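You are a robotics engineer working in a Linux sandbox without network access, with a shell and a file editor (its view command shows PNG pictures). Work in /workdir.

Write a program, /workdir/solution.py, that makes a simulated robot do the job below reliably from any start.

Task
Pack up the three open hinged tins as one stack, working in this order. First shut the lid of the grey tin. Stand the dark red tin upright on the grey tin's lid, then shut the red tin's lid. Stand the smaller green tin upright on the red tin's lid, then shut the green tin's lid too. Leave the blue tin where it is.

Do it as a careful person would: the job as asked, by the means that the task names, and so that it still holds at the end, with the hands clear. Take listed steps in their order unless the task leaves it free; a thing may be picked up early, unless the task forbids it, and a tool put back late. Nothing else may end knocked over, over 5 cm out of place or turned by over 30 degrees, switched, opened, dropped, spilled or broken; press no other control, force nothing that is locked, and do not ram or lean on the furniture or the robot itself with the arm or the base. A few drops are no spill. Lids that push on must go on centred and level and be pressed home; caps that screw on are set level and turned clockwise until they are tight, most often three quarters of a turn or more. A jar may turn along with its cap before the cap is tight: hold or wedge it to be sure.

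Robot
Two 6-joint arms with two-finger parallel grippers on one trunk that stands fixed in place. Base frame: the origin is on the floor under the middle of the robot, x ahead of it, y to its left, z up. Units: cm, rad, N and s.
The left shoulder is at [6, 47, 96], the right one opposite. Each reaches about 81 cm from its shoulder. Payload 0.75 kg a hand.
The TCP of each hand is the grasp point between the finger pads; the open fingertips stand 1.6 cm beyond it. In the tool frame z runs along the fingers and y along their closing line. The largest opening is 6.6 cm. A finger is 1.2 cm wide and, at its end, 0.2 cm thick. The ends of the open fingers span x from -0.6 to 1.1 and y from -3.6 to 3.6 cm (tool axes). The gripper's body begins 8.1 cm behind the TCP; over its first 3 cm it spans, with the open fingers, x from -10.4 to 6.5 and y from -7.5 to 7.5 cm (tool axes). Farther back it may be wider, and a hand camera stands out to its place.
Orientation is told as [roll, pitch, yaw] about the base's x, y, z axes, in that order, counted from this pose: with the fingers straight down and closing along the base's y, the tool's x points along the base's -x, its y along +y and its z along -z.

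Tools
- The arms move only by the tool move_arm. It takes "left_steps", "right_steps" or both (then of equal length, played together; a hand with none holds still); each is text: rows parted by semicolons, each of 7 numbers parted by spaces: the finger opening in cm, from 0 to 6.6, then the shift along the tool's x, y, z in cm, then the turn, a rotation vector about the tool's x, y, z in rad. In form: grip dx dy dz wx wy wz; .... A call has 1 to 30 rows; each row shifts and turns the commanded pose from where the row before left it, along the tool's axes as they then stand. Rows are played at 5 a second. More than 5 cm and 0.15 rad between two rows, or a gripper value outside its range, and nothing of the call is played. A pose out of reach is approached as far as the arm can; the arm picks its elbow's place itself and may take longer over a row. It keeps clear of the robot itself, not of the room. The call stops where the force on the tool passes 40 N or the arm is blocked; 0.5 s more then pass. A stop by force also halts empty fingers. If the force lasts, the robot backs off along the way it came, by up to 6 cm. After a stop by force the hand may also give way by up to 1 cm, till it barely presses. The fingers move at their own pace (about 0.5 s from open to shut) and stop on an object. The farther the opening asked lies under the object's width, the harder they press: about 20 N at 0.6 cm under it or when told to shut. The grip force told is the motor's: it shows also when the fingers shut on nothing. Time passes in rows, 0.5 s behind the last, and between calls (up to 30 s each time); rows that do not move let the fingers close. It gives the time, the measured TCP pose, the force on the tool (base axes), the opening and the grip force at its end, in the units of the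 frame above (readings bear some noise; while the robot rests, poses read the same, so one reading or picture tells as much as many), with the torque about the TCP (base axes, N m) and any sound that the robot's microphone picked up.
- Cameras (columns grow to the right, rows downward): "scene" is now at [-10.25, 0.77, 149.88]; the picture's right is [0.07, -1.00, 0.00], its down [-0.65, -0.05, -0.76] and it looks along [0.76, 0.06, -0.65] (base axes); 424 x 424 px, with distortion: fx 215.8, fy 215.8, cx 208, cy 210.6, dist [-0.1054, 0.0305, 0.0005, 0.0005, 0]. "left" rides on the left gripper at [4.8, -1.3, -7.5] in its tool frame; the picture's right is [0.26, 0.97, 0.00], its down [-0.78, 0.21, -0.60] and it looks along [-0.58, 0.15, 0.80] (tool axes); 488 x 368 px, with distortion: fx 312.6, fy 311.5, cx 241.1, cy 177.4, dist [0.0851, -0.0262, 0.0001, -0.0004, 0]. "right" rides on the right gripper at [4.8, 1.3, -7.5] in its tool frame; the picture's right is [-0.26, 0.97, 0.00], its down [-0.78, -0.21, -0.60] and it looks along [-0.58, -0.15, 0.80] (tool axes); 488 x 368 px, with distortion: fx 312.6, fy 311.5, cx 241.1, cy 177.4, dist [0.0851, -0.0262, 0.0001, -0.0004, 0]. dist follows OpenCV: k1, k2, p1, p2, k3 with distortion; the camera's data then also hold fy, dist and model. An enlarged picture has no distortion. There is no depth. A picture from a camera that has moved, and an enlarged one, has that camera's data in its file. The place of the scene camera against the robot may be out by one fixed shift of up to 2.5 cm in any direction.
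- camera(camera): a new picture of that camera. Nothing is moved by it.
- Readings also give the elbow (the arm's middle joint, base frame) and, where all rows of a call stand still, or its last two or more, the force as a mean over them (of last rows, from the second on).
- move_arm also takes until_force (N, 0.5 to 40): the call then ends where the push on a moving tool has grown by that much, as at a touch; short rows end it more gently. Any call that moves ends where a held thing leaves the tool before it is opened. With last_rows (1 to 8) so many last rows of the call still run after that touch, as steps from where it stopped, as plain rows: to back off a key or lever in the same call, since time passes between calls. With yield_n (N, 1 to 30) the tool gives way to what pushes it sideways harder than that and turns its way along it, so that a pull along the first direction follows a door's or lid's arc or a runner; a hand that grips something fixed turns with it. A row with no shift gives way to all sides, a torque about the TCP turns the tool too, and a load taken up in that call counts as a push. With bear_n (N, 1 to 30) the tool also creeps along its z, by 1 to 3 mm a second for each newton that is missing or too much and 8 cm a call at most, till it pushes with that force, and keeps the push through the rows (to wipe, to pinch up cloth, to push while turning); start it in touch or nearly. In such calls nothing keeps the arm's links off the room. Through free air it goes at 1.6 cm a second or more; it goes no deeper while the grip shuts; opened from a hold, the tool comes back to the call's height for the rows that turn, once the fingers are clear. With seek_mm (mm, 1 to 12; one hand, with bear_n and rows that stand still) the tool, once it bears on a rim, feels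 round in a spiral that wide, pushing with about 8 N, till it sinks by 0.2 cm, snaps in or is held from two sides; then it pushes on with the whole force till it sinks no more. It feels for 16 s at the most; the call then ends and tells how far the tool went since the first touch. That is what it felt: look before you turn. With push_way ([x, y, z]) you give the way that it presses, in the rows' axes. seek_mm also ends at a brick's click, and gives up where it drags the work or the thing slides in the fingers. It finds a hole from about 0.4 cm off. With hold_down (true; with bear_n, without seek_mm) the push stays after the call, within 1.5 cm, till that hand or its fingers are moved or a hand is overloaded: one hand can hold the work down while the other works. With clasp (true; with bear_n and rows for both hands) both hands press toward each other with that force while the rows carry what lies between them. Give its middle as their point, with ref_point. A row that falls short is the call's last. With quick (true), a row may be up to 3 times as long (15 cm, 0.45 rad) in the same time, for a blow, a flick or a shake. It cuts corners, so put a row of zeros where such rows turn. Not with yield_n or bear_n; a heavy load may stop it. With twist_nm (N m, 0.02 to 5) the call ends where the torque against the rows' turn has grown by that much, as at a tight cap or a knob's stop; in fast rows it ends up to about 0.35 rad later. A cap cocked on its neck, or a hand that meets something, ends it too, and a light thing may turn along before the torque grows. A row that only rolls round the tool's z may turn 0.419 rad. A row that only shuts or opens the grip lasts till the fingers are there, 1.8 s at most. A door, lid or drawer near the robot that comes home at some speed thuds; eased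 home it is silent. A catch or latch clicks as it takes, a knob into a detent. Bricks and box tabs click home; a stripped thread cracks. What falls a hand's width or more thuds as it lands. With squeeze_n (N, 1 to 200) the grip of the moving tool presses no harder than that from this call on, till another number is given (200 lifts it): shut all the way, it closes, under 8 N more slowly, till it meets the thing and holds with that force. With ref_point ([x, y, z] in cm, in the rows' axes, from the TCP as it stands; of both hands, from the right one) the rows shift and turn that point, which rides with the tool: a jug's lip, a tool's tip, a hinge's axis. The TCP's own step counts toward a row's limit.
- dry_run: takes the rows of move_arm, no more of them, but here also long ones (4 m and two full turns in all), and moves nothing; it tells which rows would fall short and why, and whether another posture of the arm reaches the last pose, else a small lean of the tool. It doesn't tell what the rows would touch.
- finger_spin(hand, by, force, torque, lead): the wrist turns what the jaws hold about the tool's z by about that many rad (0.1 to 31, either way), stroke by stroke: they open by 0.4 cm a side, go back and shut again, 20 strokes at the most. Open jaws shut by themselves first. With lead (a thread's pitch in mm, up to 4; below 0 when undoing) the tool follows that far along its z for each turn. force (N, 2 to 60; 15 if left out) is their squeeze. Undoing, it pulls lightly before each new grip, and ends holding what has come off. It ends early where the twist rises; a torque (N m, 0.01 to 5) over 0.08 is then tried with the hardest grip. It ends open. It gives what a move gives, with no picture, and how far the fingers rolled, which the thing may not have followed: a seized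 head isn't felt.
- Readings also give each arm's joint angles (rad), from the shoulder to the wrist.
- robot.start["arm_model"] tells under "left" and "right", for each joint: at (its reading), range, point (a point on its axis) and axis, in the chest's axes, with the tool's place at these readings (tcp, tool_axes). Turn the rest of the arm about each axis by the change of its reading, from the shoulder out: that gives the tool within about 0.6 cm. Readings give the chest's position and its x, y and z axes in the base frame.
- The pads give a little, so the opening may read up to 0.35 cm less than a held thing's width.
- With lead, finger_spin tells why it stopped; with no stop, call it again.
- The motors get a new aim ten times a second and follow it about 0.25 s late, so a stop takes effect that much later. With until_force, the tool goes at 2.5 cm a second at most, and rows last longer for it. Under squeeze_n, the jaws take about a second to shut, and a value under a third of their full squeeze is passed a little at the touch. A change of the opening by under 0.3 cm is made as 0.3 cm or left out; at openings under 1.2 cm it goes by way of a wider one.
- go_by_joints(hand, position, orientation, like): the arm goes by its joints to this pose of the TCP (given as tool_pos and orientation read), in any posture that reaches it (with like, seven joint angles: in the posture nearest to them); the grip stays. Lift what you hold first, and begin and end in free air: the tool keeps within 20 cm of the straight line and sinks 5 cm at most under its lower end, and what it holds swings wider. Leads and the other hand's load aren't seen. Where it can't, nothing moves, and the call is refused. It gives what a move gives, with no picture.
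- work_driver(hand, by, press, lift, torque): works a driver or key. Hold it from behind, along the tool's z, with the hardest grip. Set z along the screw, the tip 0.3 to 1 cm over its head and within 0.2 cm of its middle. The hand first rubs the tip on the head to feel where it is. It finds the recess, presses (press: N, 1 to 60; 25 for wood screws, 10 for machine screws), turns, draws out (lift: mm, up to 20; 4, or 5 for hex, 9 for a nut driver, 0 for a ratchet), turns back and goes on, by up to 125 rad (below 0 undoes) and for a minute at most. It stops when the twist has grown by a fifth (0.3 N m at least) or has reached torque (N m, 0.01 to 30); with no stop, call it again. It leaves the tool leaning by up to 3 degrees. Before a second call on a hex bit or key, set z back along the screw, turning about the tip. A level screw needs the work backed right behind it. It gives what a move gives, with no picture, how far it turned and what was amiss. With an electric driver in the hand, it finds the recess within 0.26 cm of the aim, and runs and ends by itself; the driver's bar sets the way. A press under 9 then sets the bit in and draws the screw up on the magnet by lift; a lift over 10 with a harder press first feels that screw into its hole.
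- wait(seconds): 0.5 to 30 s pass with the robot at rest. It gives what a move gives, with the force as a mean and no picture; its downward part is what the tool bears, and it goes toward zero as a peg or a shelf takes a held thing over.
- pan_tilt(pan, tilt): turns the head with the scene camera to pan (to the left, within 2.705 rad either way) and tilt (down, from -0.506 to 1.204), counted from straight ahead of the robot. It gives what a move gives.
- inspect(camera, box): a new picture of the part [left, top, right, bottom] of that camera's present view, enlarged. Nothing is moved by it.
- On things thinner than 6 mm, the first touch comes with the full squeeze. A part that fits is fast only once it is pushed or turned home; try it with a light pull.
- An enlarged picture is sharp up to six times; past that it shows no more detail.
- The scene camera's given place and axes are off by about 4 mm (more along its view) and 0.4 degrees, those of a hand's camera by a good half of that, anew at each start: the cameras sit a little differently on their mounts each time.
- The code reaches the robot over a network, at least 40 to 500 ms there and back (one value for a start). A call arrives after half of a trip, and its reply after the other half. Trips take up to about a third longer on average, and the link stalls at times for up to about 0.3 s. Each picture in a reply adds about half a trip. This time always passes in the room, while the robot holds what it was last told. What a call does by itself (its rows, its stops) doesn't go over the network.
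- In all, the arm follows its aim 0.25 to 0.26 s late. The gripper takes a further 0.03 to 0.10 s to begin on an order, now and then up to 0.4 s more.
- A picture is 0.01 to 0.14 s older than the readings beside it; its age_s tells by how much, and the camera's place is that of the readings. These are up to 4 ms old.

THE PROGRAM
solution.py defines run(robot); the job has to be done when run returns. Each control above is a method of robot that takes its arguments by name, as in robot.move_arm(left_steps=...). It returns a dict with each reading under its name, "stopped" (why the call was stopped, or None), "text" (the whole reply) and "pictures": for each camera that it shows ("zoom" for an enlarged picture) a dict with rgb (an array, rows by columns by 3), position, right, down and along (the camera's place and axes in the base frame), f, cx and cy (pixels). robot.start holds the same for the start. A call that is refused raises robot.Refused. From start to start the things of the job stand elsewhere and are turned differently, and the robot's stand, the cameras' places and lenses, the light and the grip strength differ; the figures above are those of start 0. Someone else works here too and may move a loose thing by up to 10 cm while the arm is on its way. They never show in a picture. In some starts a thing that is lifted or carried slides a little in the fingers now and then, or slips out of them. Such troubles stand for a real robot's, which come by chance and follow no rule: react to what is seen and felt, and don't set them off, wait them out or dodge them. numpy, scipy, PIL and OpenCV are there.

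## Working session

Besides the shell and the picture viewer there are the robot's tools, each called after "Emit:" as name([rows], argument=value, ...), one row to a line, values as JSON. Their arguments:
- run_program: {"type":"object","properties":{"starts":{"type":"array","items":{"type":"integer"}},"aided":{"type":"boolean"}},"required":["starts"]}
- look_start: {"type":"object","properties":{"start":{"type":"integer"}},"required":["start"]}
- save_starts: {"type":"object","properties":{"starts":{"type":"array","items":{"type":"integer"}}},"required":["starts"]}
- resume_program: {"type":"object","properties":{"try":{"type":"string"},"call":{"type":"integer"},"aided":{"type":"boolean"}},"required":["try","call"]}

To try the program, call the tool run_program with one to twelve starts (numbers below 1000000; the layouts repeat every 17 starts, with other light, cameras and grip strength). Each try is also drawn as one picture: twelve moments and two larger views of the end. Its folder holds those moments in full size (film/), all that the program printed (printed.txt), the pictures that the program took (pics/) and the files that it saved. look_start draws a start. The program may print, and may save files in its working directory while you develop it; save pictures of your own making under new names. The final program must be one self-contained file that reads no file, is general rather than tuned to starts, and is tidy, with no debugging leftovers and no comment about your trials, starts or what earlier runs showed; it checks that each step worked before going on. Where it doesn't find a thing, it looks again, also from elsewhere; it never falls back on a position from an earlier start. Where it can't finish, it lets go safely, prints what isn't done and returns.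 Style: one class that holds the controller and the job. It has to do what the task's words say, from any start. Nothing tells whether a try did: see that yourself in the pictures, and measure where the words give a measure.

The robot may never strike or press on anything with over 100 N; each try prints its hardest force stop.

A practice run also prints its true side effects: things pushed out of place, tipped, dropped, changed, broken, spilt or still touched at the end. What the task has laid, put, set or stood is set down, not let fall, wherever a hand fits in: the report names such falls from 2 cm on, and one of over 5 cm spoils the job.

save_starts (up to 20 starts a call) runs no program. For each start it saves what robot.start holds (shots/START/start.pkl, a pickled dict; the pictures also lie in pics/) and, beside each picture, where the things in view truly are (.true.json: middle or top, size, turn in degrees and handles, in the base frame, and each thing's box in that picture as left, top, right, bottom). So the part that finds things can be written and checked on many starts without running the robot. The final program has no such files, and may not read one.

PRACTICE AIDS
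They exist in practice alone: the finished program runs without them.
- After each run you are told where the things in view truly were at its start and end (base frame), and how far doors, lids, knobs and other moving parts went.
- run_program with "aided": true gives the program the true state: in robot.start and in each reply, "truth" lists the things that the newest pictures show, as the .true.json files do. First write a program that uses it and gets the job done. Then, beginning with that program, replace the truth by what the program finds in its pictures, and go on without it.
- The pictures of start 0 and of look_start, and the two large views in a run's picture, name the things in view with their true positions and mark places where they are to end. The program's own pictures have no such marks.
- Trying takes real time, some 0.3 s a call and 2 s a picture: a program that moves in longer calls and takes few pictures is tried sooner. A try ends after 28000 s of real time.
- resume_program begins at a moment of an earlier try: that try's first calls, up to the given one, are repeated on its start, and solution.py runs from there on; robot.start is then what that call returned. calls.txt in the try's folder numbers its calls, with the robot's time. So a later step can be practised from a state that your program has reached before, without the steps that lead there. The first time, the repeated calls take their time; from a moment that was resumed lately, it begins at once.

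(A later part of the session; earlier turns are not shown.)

```bash
cd /workdir && ls && cat build.sh && wc -l src/*.py && cat src/00_head.py src/10_arm.py
```

```text
__pycache__
build.sh
dev
mont.py
pics
runs
shots
solution.py
src
start0
tools_show.py
#!/bin/bash
cd /workdir; cat src/[0-9]*.py > dev/lib.py
if [ "$1" = dev ]; then cat dev/lib.py dev/hooks.py > solution.py; else cp dev/lib.py solution.py; fi
python3 -m py_compile solution.py && wc -l solution.py
  155 src/00_head.py
  187 src/10_arm.py
  168 src/20_vision.py
  284 src/30_look.py
  173 src/40_plan.py
  204 src/50_job.py
 1171 total
"""Stack three hinged tins and shut their lids.

The tins are found by fitting a box-and-lid model to camera pictures. They are too wide for the
jaws, so they are carried open, pinched by the lid or a wall, and shut with the fingertips.
Units are cm and rad. A tin's frame has its origin in the middle of its foot, x along the hinge,
y toward the hinge and z up.
"""
import itertools
from collections import namedtuple

import cv2
import numpy as np
from scipy.ndimage import binary_fill_holes
from scipy.spatial.transform import Rotation

Tin = namedtuple("Tin", "name pos rot lid")
Box = namedtuple("Box", "centre rot half")
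Pose = namedtuple("Pose", "pos rot")
Grip = namedtuple("Grip", "hand hold opening cost")

SIZES = {"grey": (15.0, 9.0, 5.5), "red": (15.0, 9.0, 5.5),
         "green": (11.5, 8.0, 6.5), "blue": (11.5, 8.0, 6.5)}
WALL = 0.3
LID_GAP, LID_THICK, LID_OVERHANG = 0.15, 0.62, 0.15
TAB_HALF = (1.55, 0.75, 0.3)
LID_OPEN = np.radians(108)
LID_SHUT = np.radians(3)
USUAL_WORKTOP = 90.0
SEEN = 0.5
AHEAD = (0.0, 0.75)

WIDE_OPEN = 6.6
STANDOFF = 7.0
HOVER = 2.8
# The way of the fingertips in shutting a lid: its angle in degrees, how far beyond its edge, how far off it.
# A light tin slides unless the first part is pushed by the tab, where the lever is longest.
PUSH = ((108, 0.9, 3.5), (108, 0.9, 1.3), (95, 0.7, 0.0), (82, 0.6, 0.0), (82, 0.4, 1.6), (82, -1.6, 1.4),
        (70, -1.6, 0.0), (55, -1.7, 0.0), (40, -2.3, 0.0), (25, -2.9, 0.0), (12, -3.4, 0.1), (0, -3.8, 0.3))
AWKWARD = 5.0
SQUARE, ANY_SWING = (0, 180), range(0, 360, 15)

X, Y, Z = np.eye(3)
CORNERS = np.array(list(itertools.product((-1, 1), repeat=3)), float)
DOWN = np.diag([-1.0, 1.0, -1.0])
HANDS = ("left", "right")


def turn(vector):
    return Rotation.from_rotvec(vector).as_matrix()


def turn_vector(rot):
    return Rotation.from_matrix(rot).as_rotvec()


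def unit(vector):
    return vector / np.linalg.norm(vector, axis=-1, keepdims=True)


def wrap(angle):
    return (angle + np.pi) % (2 * np.pi) - np.pi


def yaw_of(rot):
    return np.arctan2(rot[1, 0], rot[0, 0])


def tilt_of(rot):
    return np.arccos(np.clip(rot[2, 2], -1, 1))


def chain(first, second):
    """A pose given in the frame of another, as seen from outside. Both may be stacks of poses."""
    return Pose(first.pos + (first.rot @ second.pos[..., None])[..., 0], first.rot @ second.rot)


def inverse(pose):
    rot = np.swapaxes(pose.rot, -1, -2)
    return Pose(-(rot @ pose.pos[..., None])[..., 0], rot)


def stacked(poses):
    return Pose(np.array([pose.pos for pose in poses]), np.array([pose.rot for pose in poses]))


def backed_off(pose, distance):
    return Pose(pose.pos - distance * pose.rot[..., 2], pose.rot)


def raised(pose, height):
    return pose._replace(pos=pose.pos + height * Z)


def corners_of(box):
    return box.centre + (CORNERS * box.half) @ box.rot.T


def hinge_of(tin):
    """The lid's frame: on the hinge, with -y along the lid and z out of its top."""
    _, width, height = SIZES[tin.name]
    return Pose(tin.pos + tin.rot @ (0, width / 2, height + LID_GAP), tin.rot @ turn(-tin.lid * X))


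def parts_of(tin):
    """A tin's body, lid and tab as boxes."""
    length, width, height = SIZES[tin.name]
    at, rot = hinge_of(tin)
    return [Box(tin.pos + tin.rot[:, 2] * height / 2, tin.rot, np.array([length, width, height]) / 2),
            Box(at + rot @ (0, -width / 2, LID_THICK / 2), rot,
                np.array([length + 2 * LID_OVERHANG, width, LID_THICK]) / 2),
            Box(at + rot @ (0, -width - TAB_HALF[1], LID_THICK / 2), rot, np.array(TAB_HALF))]


def hollow_parts_of(tin):
    """A tin's floor, walls, lid and tab as boxes."""
    body, lid, tab = parts_of(tin)
    plates = []
    for side in (-Z, X, -X, Y, -Y):
        plates.append(Box(body.centre + body.rot @ (side * (body.half - WALL / 2)), body.rot,
                          np.where(side == 0, body.half, WALL / 2)))
    return plates + [lid, tab]


def top_of(tin):
    """The height of a shut tin's lid."""
    return tin.pos[2] + SIZES[tin.name][2] + LID_GAP + LID_THICK


def clearance(centres, radii, boxes):
    """The least gap between a set of spheres and the boxes, for each set in a stack."""
    least = np.full(centres.shape[:-2], np.inf)
    for box in boxes:
        outside = np.maximum(np.abs((centres - box.centre) @ box.rot) - box.half, 0)
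        least = np.minimum(least, (np.linalg.norm(outside, axis=-1) - radii).min(-1))
    return least


def project(picture, points):
    """Pixels and depths of points in a picture without distortion."""
    ray = np.asarray(points) - picture["position"]
    depth = np.maximum(ray @ picture["along"], 0.5)
    plane = np.stack([ray @ picture["right"], ray @ picture["down"]], -1) / depth[..., None]
    return picture["f"] * plane + (picture["cx"], picture["cy"]), depth


def ray_entry(eye, points, box, margin):
    """Where the rays from the eye to the points enter a box (1 is at the point, inf is a miss)."""
    start = (eye - box.centre) @ box.rot
    step = (points - eye) @ box.rot
    step = np.where(np.abs(step) < 1e-9, 1e-9, step)
    one, other = (-box.half - margin - start) / step, (box.half + margin - start) / step
    enter, leave = np.minimum(one, other).max(1), np.maximum(one, other).min(1)
    return np.where((enter < leave) & (leave > 0), enter, np.inf)


class TinStacker:
    """The controller and the job.

    Everything is planned in the frame in which the scene camera sees the room. For each hand a
    shift and a twist, measured with its own camera, lead from its readings into that frame.
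    A step that goes wrong raises RuntimeError; the job then looks afresh and goes on from there.
    """

    def __init__(self, robot):
        self.robot = robot
        self.state = dict(robot.start)
        self.lenses = robot.start["pictures"]
        self.links = {}
        for hand in HANDS:
            model = robot.start["arm_model"][hand]
            joints = np.array([model["point"][1], model["point"][3], model["point"][5], model["tcp"]])
            self.links[hand] = (joints[0] + self.state["chest position"],
                                *np.linalg.norm(np.diff(joints, axis=0), axis=1))
        self.opening = dict.fromkeys(HANDS, WIDE_OPEN)
        self.shift = {hand: np.zeros(3) for hand in HANDS}
        self.twist = {hand: np.eye(3) for hand in HANDS}
        self.shifts_seen = {hand: [] for hand in HANDS}
        self.tins = {}
        self.worktop = None
        self.worktop_hue = None
        self.worktop_points = np.zeros((0, 2))
        self.landmarks = None
        self.head = None
        self.held = None
        self.last_alarm = np.zeros(3)

    # ----- the arms' geometry -----

    def joints_for(self, hand, pose):
        """Waist, upper arm and forearm angles and the wrist's roll, bend and spin for a stack of poses."""
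        shoulder, upper, fore, tool = self.links[hand]
        rot = self.twist[hand].T @ pose.rot
        wrist = pose.pos - self.shift[hand] - tool * rot[..., 2] - shoulder
        far = np.linalg.norm(wrist, axis=-1)
        waist, lean = np.arctan2(wrist[..., 1], wrist[..., 0]), np.arccos(wrist[..., 2] / far)
        upper_lean = lean - np.arccos(np.clip((upper ** 2 + far ** 2 - fore ** 2) / (2 * upper * far), -1, 1))
        fore_lean = lean + np.arccos(np.clip((fore ** 2 + far ** 2 - upper ** 2) / (2 * fore * far), -1, 1))
        local = turn(-fore_lean[..., None] * Y) @ turn(-waist[..., None] * Z) @ rot
        return np.stack([waist, upper_lean, fore_lean, np.arctan2(local[..., 1, 2], local[..., 0, 2]),
                         np.arccos(np.clip(local[..., 2, 2], -1, 1)),
                         np.arctan2(local[..., 2, 1], -local[..., 2, 0])], -1)

    def arm_at(self, hand, joints):
        """The elbow, the wrist and the tool's pose for a stack of joint angles."""
        shoulder, upper, fore, tool = self.links[hand]
        waist, upper_lean, fore_lean, roll, bend, spin = np.moveaxis(joints[..., None], -2, 0)
        forearm = turn(waist * Z) @ turn(fore_lean * Y)
        elbow = shoulder + self.shift[hand] + upper * (turn(waist * Z) @ turn(upper_lean * Y))[..., 2]
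        wrist = elbow + fore * forearm[..., 2]
        rot = forearm @ turn(roll * Z) @ turn(bend * Y) @ turn(spin * Z)
        return elbow, wrist, Pose(wrist + tool * rot[..., 2], self.twist[hand] @ rot)

    def strain(self, hand, pose):
        """How near the arm is to a limit or a singular posture: 0 is at ease, 1 is as far as plans go."""
        _, upper, fore, roll, bend, spin = np.moveaxis(self.joints_for(hand, pose), -1, 0)
        return np.maximum.reduce([(1.15 - fore + upper) / 0.5, (fore - upper - 2.2) / 0.4, (upper - 1.1) / 0.2,
                                  (bend - 1.75) / 0.3, (0.7 - bend) / 0.35, (np.abs(roll) - 1.5) / 0.6,
                                  (np.abs(spin) - 2.2) / 0.55, np.zeros_like(bend)])

    @staticmethod
    def tool_spheres(opening):
        """Spheres that fill the fingers (the first twelve) and the gripper, in the tool's frame."""
        spheres = [(0.2, side * (opening / 2 + radius - 0.2), z, radius)
                   for z, radius in ((1.0, 0.6), (-0.4, 0.8), (-1.9, 1.0), (-3.4, 1.3), (-5.0, 1.6), (-6.8, 1.9))
                   for side in (-1, 1)]
        spheres += [(x, y, -10.0, 2.0) for x in (-2.5, 0, 2.5) for y in (-5.8, -2.9, 0, 2.9, 5.8)]
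        spheres += [(4.9, y, -8.8, 2.0) for y in (-1.3, 1.3)]
        spheres += [(x, y, z, 2.2) for x in (-5.5, -8.4) for y in (-2, 2) for z in (-10.3, -13.5)]
        spheres += [(0, 0, z, 3.8) for z in (-13.5, -17, -20)]
        spheres = np.array(spheres)
        return spheres[:, :3], spheres[:, 3]

    def arm_spheres(self, hand, pose, opening):
        """Spheres that fill the tool and the forearm, for a stack of poses."""
        elbow, wrist, _ = self.arm_at(hand, self.joints_for(hand, pose))
        centres, radii = self.tool_spheres(opening)
        tool = pose.pos[..., None, :] + centres @ np.swapaxes(pose.rot, -1, -2)
        forearm = elbow[..., None, :] + np.linspace(0, 0.9, 8)[:, None] * (wrist - elbow)[..., None, :]
        return np.concatenate([tool, forearm], -2), np.r_[radii, np.full(8, 3.6)]

    def parts_but(self, name=None):
        return [box for tin in self.tins.values() if tin.name != name for box in parts_of(tin)]

    def obstacles(self, hand, but=None):
        """The worktop, the other hand and the tins as boxes."""
        other = self.hand_pose(HANDS[hand == "left"])
        return [Box((self.worktop - 10) * Z, np.eye(3), np.array([200.0, 200.0, 10.0])),
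                Box(backed_off(other, 11).pos, other.rot, np.array([10.0, 8.0, 13.0]))] + self.parts_but(but)

    # ----- moving -----

    def call(self, control, **arguments):
        reply = getattr(self.robot, control)(**arguments)
        self.state.update(reply)
        return reply

    def reading(self, hand):
        rot = Rotation.from_euler("xyz", self.state[hand + "_orientation"]).as_matrix() @ DOWN
        return Pose(np.array(self.state[hand + "_tool_pos"], float), rot)

    def hand_pose(self, hand):
        pos, rot = self.reading(hand)
        return Pose(pos + self.shift[hand], self.twist[hand] @ rot)

    def play(self, hand, rows, **options):
        for first in range(0, len(rows), 30):
            text = "; ".join(" ".join(f"{value:.4f}" for value in (self.opening[hand], *row))
                             for row in rows[first:first + 30])
            stopped = self.call("move_arm", **{hand + "_steps": text}, **options)["stopped"]
            if stopped:
                raise RuntimeError(f"the {hand} arm was stopped: {stopped}")

    def follow(self, hand, poses, pace):
        """Go through the poses at so many cm a row, easing in and out."""
        path = stacked([self.hand_pose(hand), *poses])
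        shifts = np.diff(path.pos, axis=0)
        turns = turn_vector(path.rot[1:] @ np.swapaxes(path.rot[:-1], 1, 2))
        costs = np.maximum(np.linalg.norm(shifts, axis=1) / pace,
                           np.linalg.norm(turns, axis=1) / min(0.12, 0.06 * pace)) + 1e-6
        marks = np.r_[0, np.cumsum(costs)]
        count = int(np.ceil(marks[-1])) + (marks[-1] > 1)
        speeds = np.minimum(1, 0.5 * np.minimum(np.arange(1, count + 1), np.arange(count, 0, -1)))
        rows, last = [], Pose(path.pos[0], path.rot[0])
        for mark in np.cumsum(speeds) / speeds.sum() * marks[-1]:
            leg = min(np.searchsorted(marks, mark, "right") - 1, len(costs) - 1)
            share = (mark - marks[leg]) / costs[leg]
            pose = Pose(path.pos[leg] + share * shifts[leg], turn(share * turns[leg]) @ path.rot[leg])
            rot = self.twist[hand].T @ last.rot
            rows.append([*(rot.T @ (pose.pos - last.pos)), *turn_vector(last.rot.T @ pose.rot)])
            last = pose
        self.play(hand, rows)

    def settle(self, hand, pose, within=0.25, pace=1.0):
        """Go to a pose nearby and take up what the soft joints lag behind."""
        for _ in range(3):
            now = self.hand_pose(hand)
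            if (np.linalg.norm(now.pos - pose.pos) < within
                    and np.linalg.norm(turn_vector(now.rot.T @ pose.rot)) < 0.08 * within):
                return
            self.follow(hand, [pose], pace)

    def set_jaws(self, hand, opening):
        if opening != self.opening[hand]:
            self.opening[hand] = opening
            self.play(hand, [np.zeros(6)] * 3)

    def route(self, hand, goal):
        """Poses along a way to the goal, straight in the joints or by one detour, that keeps off the tins; or None."""
        first, last = self.joints_for(hand, self.hand_pose(hand)), self.joints_for(hand, goal)
        detours = [(first + last) / 2]
        for back, share in itertools.product((0.15, 0.3, 0.5), (0.5, 0.8, 0.2, 1.0, 0.0)):
            detours.append(first + share * (last - first) - (0, back, back / 2, 0, 0, 0))
        ways = []
        for detour in detours:
            way = self.arm_at(hand, np.r_[np.linspace(first, detour, 16), np.linspace(detour, last, 16)])[2]
            gaps = clearance(*self.arm_spheres(hand, way, self.opening[hand]), self.obstacles(hand))
            gone = np.r_[0, np.cumsum(np.linalg.norm(np.diff(way.pos, axis=0), axis=1))]
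            wanted = np.minimum.reduce([np.full(32, 4.0), gaps[0] + 0.2 * gone, gaps[-1] + 0.2 * (gone[-1] - gone)])
            ways.append((min(np.min(gaps - wanted), -0.1), -len(ways), gaps.min() - min(gaps[0], gaps[-1], 1.5), way))
        _, _, spare, way = max(ways, key=lambda entry: entry[:2])
        return [Pose(*pose) for pose in zip(*way)][1:] if spare > -0.3 else None

    def travel(self, hand, goal):
        way = self.route(hand, goal)
        if way is None:
            raise RuntimeError(f"there is no free way for the {hand} arm")
        self.follow(hand, way, 3.5)

    def park(self, hand):
        """Bring a hand out of the camera's way, in front of its shoulder."""
        self.twist[hand] = np.eye(3)
        shifts = self.shifts_seen[hand] or self.shifts_seen[HANDS[hand == "left"]]
        if shifts:
            self.shift[hand] = np.median(shifts, axis=0)
        home = Pose(self.links[hand][0] + self.shift[hand] + (22, 0, 22), DOWN)
        if np.linalg.norm(self.hand_pose(hand).pos - home.pos) > 5:
            if self.worktop is None:
                self.follow(hand, [home], 3.5)
            else:
                self.travel(hand, home)
        self.set_jaws(hand, WIDE_OPEN)
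```

```bash
cd /workdir && cat src/50_job.py && cat dev/exp4.py dev/exp_base.py dev/hooks.py
```

```text
    # ----- the steps -----

    def locate_for(self, hand, poses):
        """Locate a hand, but take back as much of its twist as the poses ahead need to stay in reach."""
        self.locate_hand(hand)
        twist = turn_vector(self.twist[hand])
        for share in (1.0, 0.6, 0.3, 0.0):
            self.twist[hand] = turn(share * twist)
            if self.strain(hand, stacked(poses)).max() < 1.25:
                return

    def shut_lid(self, name):
        """Push a lid round its hinge with the shut fingertips; one that has stayed ajar is pushed farther."""
        tin = self.tins[name]
        plan = self.best_push(tin)
        if plan is None:
            raise RuntimeError(f"no hand reaches the {name} tin's lid")
        _, hand, start, end = plan
        behind, near, *strokes = self.push_way(tin, start.rot)
        self.travel(hand, start)
        if self.has_moved(name):
            raise RuntimeError(f"the {name} tin has moved")
        self.settle(hand, behind, 0.5, 1.5)
        if tin.lid > LID_OPEN - 0.2:
            self.locate_by_tab(hand, tin)
        else:
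            strokes.append(raised(strokes[-1], -0.8))
        self.set_jaws(hand, 0.0)
        self.settle(hand, near, 0.3)
        for pose in strokes:
            self.follow(hand, [pose], 0.7)
        self.tins[name] = tin._replace(lid=0.0)
        self.settle(hand, raised(self.hand_pose(hand), 2.5), 1.2)
        self.follow(hand, [end], 1.5)

    def pick_up(self, name, grip):
        hand, pose = grip.hand, chain(self.tins[name], grip.hold)
        self.travel(hand, backed_off(pose, STANDOFF))
        self.locate_for(hand, [pose, raised(pose, HOVER)])
        self.set_jaws(hand, grip.opening)
        for distance, within in ((STANDOFF, 0.6), (3.5, 0.4)):
            self.settle(hand, backed_off(pose, distance), within, 1.5)
            if self.has_moved(name):
                self.withdraw(hand)
                raise RuntimeError(f"the {name} tin has moved")
        self.settle(hand, pose)
        self.set_jaws(hand, 0.0)
        if not 0.08 < self.state[hand + "_gripper_width"] < 1.3:
            self.set_jaws(hand, grip.opening)
            self.withdraw(hand)
            raise RuntimeError(f"the fingers missed the {name} tin")
        self.held = name, grip._replace(hold=chain(inverse(self.tins[name]), self.hand_pose(hand)))
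        self.settle(hand, raised(self.hand_pose(hand), HOVER), 0.6)

    def carry(self, find_goal):
        """Bring the held tin over its goal, looking at both anew after the climb and at the end."""
        for _ in range(6):
            tin, goal, grip = self.watch_held(), find_goal(), self.held[1]
            if np.linalg.norm((tin.pos - goal.pos)[:2]) < 1.5 and abs(yaw_of(goal.rot.T @ tin.rot)) < 0.15:
                return goal
            way = self.carry_way(grip, tin, goal)
            if way is None:
                raise RuntimeError(f"there is no way to carry the {tin.name} tin")
            now = self.hand_pose(grip.hand)
            heights = np.array([pose.pos[2] for pose in way])
            if heights.max() > now.pos[2] + 2.5:
                way = way[:np.argmax(heights > heights.max() - 0.6) + 1]
            way = [raised(pose, max(0, min(now.pos[2], heights[-1]) - pose.pos[2])) for pose in way]
            self.follow(grip.hand, way, 1.8)
            self.settle(grip.hand, way[-1], 0.6)
        raise RuntimeError(f"the {self.held[0]} tin does not arrive over its place")

    def set_down(self, goal):
        """Level the held tin over its goal, lower it till it stands and let go."""
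        name, hand, aim = self.held[0], self.held[1].hand, raised(goal, 1.6)
        for looks_left in (2, 1, 0):
            tin = self.tins[name]
            sweep = turn_vector(aim.rot @ tin.rot.T)
            for share in (1.0, 0.6, 0.3, 0.0):
                pose = chain(aim._replace(rot=turn(share * sweep) @ tin.rot), self.held[1].hold)
                if self.strain(hand, pose) < 1.35:
                    break
            if not looks_left or (np.linalg.norm(tin.pos - aim.pos) < 0.4 and np.linalg.norm(sweep) < 0.03):
                break
            self.settle(hand, pose, 0.3, 0.8)
            self.watch_held()
        self.touch_down(hand, raised(pose, -1.6))
        tin = self.watch_held()
        self.tins[name] = tin._replace(pos=np.r_[tin.pos[:2], goal.pos[2]], rot=turn(yaw_of(tin.rot) * Z))
        self.release()

    def touch_down(self, hand, pose):
        """Sink in small steps toward a pose till the hand no longer follows, then take the push back."""
        step, heights = 0.5, [self.hand_pose(hand).pos[2] - pose.pos[2]]
        while len(heights) < 16 and heights[-1] > -1.5:
            self.follow(hand, [raised(pose, heights[-1] - step)], step)
            heights.append(self.hand_pose(hand).pos[2] - pose.pos[2])
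            slack_is_out = -np.diff(heights).min() > 0.7 * step
            span = 2 if slack_is_out and heights[-1] < 1.2 else 7
            if len(heights) > span and heights[-1 - span] - heights[-1] < 0.3:
                return self.follow(hand, [raised(self.hand_pose(hand), 2 * step)], 2 * step)

    def release(self):
        grip, self.held = self.held[1], None
        self.set_jaws(grip.hand, grip.opening)
        self.withdraw(grip.hand)

    def withdraw(self, hand):
        """Lift the open fingers off a tin and draw them back."""
        pose = raised(self.hand_pose(hand), 3.5)
        self.follow(hand, [pose], 1.0)
        self.follow(hand, [backed_off(pose, 4.5)], 1.5)

    def move_tin(self, name, grip, find_goal):
        """Carry a tin to its goal; if that fails with the tin still in the fingers, put it back."""
        origin = self.tins[name]
        try:
            self.pick_up(name, grip)
            self.set_down(self.carry(find_goal))
        except RuntimeError:
            if self.held and self.state[grip.hand + "_gripper_width"] > 0.08:
                self.set_down(self.carry(lambda: origin))
            raise

    def stack(self, name, below):
        """Stand a tin on another, square to it if possible, by way of a stopover where no single grip will do."""
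        tin = self.tins[name]
        centred = self.grips_on(name, tin.lid, 0.0)
        every = centred + self.grips_on(name, tin.lid, 3.0)

        def find_goal():
            if self.has_moved(below):
                self.find_again(below)
            return self.place_on(name, below, swing)

        for grips, *limits in ((centred, SQUARE, AWKWARD), (every, SQUARE, AWKWARD), (every, ANY_SWING, np.inf)):
            goals = self.goals_on(name, below, *limits)
            carries = [(cost, swing, self.best_grip(grips, tin, goal)) for cost, swing, goal in goals]
            plans = [(cost + carry[0], swing, carry[1]) for cost, swing, carry in carries if carry]
            if plans:
                _, swing, grip = min(plans, key=lambda plan: plan[0])
                return self.move_tin(name, grip, find_goal)
            relay = goals and (self.stopover(grips, tin, goals, 4) or self.stopover(grips, tin, goals, 2))
            if relay:
                return self.move_tin(name, relay[0], lambda: relay[1])
        for hand in HANDS:
            self.sight_worktop(hand, (tin.pos + self.tins[below].pos) / 2 - 6 * X)
            self.park(hand)
        raise RuntimeError(f"no hand can bring the {name} tin to the {below} one")

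    # ----- the job -----

    def is_on(self, name, below):
        """Whether a tin stands near the middle of another's lid; a shut one is not taken up again."""
        tin = self.tins[name]
        offset = np.linalg.norm((tin.pos - self.tins[below].pos)[:2])
        return self.support_of(tin) == below and (offset < 2 or tin.lid < 1.2)

    def steps_left(self):
        """What is still to do, in order: (words, method, its arguments)."""
        steps = []
        for name, below in (("grey", None), ("red", "grey"), ("green", "red")):
            if below and not self.is_on(name, below):
                steps.append((f"stand the {name} tin on the {below} one", self.stack, (name, below)))
            if self.tins[name].lid > LID_SHUT:
                steps.append((f"shut the {name} tin", self.shut_lid, (name,)))
        return steps

    def clear_hands(self):
        if self.held:
            self.release()
        for hand in HANDS:
            self.park(hand)

    def run(self):
        undone, setbacks = ["find the tins"], 0
        for _ in range(24):
            try:
                self.clear_hands()
                if self.landmarks is None:
                    self.first_survey()
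                else:
                    self.survey()
                steps = self.steps_left()
                undone = [words for words, _, _ in steps]
                if not steps:
                    print("The three tins are stacked and shut.")
                    return
                if setbacks > 8:
                    break
                unsighted = [hand for hand in HANDS if not self.shifts_seen[hand]]
                if unsighted:
                    self.sight_worktop(unsighted[0], (self.tins["grey"].pos + self.tins["green"].pos) / 2 - 10 * X)
                    continue
                _, step, arguments = steps[0]
                step(*arguments)
            except (RuntimeError, self.robot.Refused) as trouble:
                print(f"Setback: {trouble}")
                setbacks += 1
        print("Not done: " + "; ".join(undone))


def run(robot):
    TinStacker(robot).run()
def run(robot):
    s=setup(robot,'017_start5087',72,[0,0,0]); hand='right'
    def st(tag):
        a,p=tr(s); print(tag,'foot %.2f'%(p[2]-6.6),p[:2],a,s.reading(hand).pos,s.state[hand+'_force'])
    st('0')
    for k in range(2):
        t=s.state['time_s']; way=s.reading(hand).rot.T@-Z
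        r=s.call('move_arm',right_steps='; '.join(['0 0 0 0 0 0 0']*12),bear_n=2,push_way=way.tolist()); print(r['text'][:300].split('time_s')[0], s.state['time_s']-t); st('bear')
    s.set_jaws(hand,6.0); st('open')

def setup(robot,run,idx,shifts):
    st=pickle.load(open(f'/workdir/shots/{int(run.split("start")[1])%17}/start.pkl','rb'))
    robot.start={**st,**{k:v for k,v in robot.start.items() if k!='pictures'}}
    s=TinStacker(robot); rec=pickle.load(open(f'/workdir/runs/{run}/rec.pkl','rb'))[idx]
    s.tins={n:Tin(*t) for n,t in rec['tins'].items()}; s.worktop=rec['worktop']; s.turn_head(*AHEAD)
    for h in HANDS: s.shift[h]=np.array(shifts); s.opening[h]=0.0 if s.state[h+'_gripper_width']<1 else WIDE_OPEN
    return s
def tr(s,name='green'):
    s.close_up(s.tins[name].pos+5*Z); d={t['name']:t for t in s.state['truth']}; L=d[NAMES[name]+' lid']
    return L['now'],np.array(L['pivot'])
def done(): pickle.dump(_REC,open('rec.pkl','wb')); open('log.txt','w').write('\n'.join(_LOG)+'\n')
def tip_pose(tin,rot,angle,lever,gap):
    hinge=hinge_of(tin._replace(lid=angle))
    tip=min((rot@(x,0,1.6) for x in (-0.6,1.1)),key=lambda c:c@hinge.rot[:,2])
    return Pose(hinge.pos+hinge.rot@(0,-lever,LID_THICK+gap)-tip,rot)


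# ================= development logging =================
import pickle, time, traceback
NAMES={'red':'mending tin','grey':'pocket change tin','green':'plant label tin','blue':'flower bulb tin'}
np.set_printoptions(precision=2,suppress=True,linewidth=200)
_LOG=[]; _REC=[]
def _log(s,*a): _LOG.append('%6.1f '%s.state.get('time_s',0)+' '.join(str(x) for x in a))
def _tin(t): return f"{t.name} {t.pos} yaw {np.degrees(yaw_of(t.rot)):.1f} tilt {np.degrees(tilt_of(t.rot)):.1f} lid {np.degrees(t.lid):.1f}"
def _true(s,name):
    d={t['name']:t for t in s.state.get('truth',[])}; m=NAMES[name]; o=''
    if m in d: o+=f" TRUE {d[m]['centre'][:2]} foot {d[m]['centre'][2]-SIZES[name][2]/2:.2f} yaw {d[m]['yaw']} tilt {d[m]['tilt']}"
    if m+' lid' in d: o+=f" lid {d[m+' lid']['now']}"
    return o
def _wrap(name,after=None,before=None):
    f=getattr(TinStacker,name)
    def g(s,*a,**k):
        if before: before(s,*a,**k)
        t0=time.process_time()
        try: r=f(s,*a,**k)
        except Exception as e:
            _log(s,'!!',name,repr(e)[:200]); raise
        s._dt=time.process_time()-t0
        if after: after(s,r,*a,**k)
        return r
    setattr(TinStacker,name,g)
def _pic(s,r,camera,box=None):
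    s._last=r; s._n=getattr(s,'_n',-1)+1
    _REC.append(dict(pic={k:v for k,v in r.items() if k not in('votes','smooth','hidden','rgb')},png=cv2.imencode('.png',r['rgb'])[1],hid=cv2.imencode('.png',np.uint8(r['hidden']))[1],camera=camera,
        tins={n:tuple(t) for n,t in s.tins.items()},worktop=s.worktop,truth=s.state.get('truth'),t=s.state.get('time_s')))
def _seen(tag):
    def f(s,r,name=None,*a,**k):
        name=name or s.held[0]; t=s.tins[name]; _REC[-1]['fit']=tuple(t); _REC[-1]['tag']=tag
        _log(s,f' {tag}#{s._n}',r if isinstance(r,(bool,np.bool_)) else '',_tin(t),'ag %.2f'%s.agreement(s._last,t),_true(s,name),('w %.2f'%s.state[s.held[1].hand+'_gripper_width']) if s.held else '')
    return f
def _fol(s,r,hand,poses,pace):
    p=s.hand_pose(hand); e=p.pos-poses[-1].pos
    _log(s,'   mv',hand[0],poses[-1].pos,'err',e,'%.1f'%np.degrees(np.linalg.norm(turn_vector(p.rot.T@poses[-1].rot))),'F %.0f'%np.linalg.norm(s.state[hand+'_force']),'str %.2f'%s.strain(hand,p))
def _call(s,r,control,**k):
    s._calls=getattr(s,'_calls',0)+1
    for l in r['text'].split('\n'):
        if 'heard' in l or 'short' in l or 'slip' in l: _log(s,'   ~',l[:200])
    if r.get('stopped'): _log(s,'   STOPPED',r['stopped'],'call',s._calls)
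_wrap('call',_call); _wrap('picture',_pic); _wrap('track',_seen('track')); _wrap('search',_seen('search')); _wrap('find_again',_seen('again')); _wrap('has_moved',_seen('moved?')); _wrap('watch_held',_seen('held')); _wrap('follow',_fol)
_wrap('locate_hand',lambda s,r,h:_log(s,f' locate#{s._n}',h,r,s.shift[h],np.degrees(turn_vector(s.twist[h]))))
_wrap('slide_match',lambda s,r,p,b,c,w:_log(s,f' tab#{s._n}','%.2f'%r[0],r[1]) if c=='brass' else None)
_wrap('set_jaws',lambda s,r,h,o:_log(s,'   jaws',h[0],o,s.state[h+'_gripper_width'],s.state[h+'_gripper_force']) if o<1 else None)
_wrap('shut_lid',None,lambda s,n:_log(s,'SHUT',n,'call',s._calls)); _wrap('stack',None,lambda s,n,b:_log(s,'STACK',n,b,'call',s._calls))
_wrap('move_tin',None,lambda s,n,g,f:_log(s,'MOVE',n,g.hand,g.hold.pos,'z',g.hold.rot[:,2],'x',g.hold.rot[:,0],g.opening))
_wrap('release',None,lambda s:_log(s,' release',_true(s,s.held[0])))
_wrap('stopover',lambda s,r,*a:_log(s,' stopover',a[-1],r and _tin(r[1]),'%.1fs'%s._dt))
def run(robot):
    s=TinStacker(robot)
    try: s.run()
    except Exception: _LOG.append(traceback.format_exc()); raise
    finally:
        open('log.txt','w').write('\n'.join(_LOG)+'\n'); pickle.dump(_REC,open('rec.pkl','wb')); pickle.dump(s.worktop_points,open('hull.pkl','wb'))
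```

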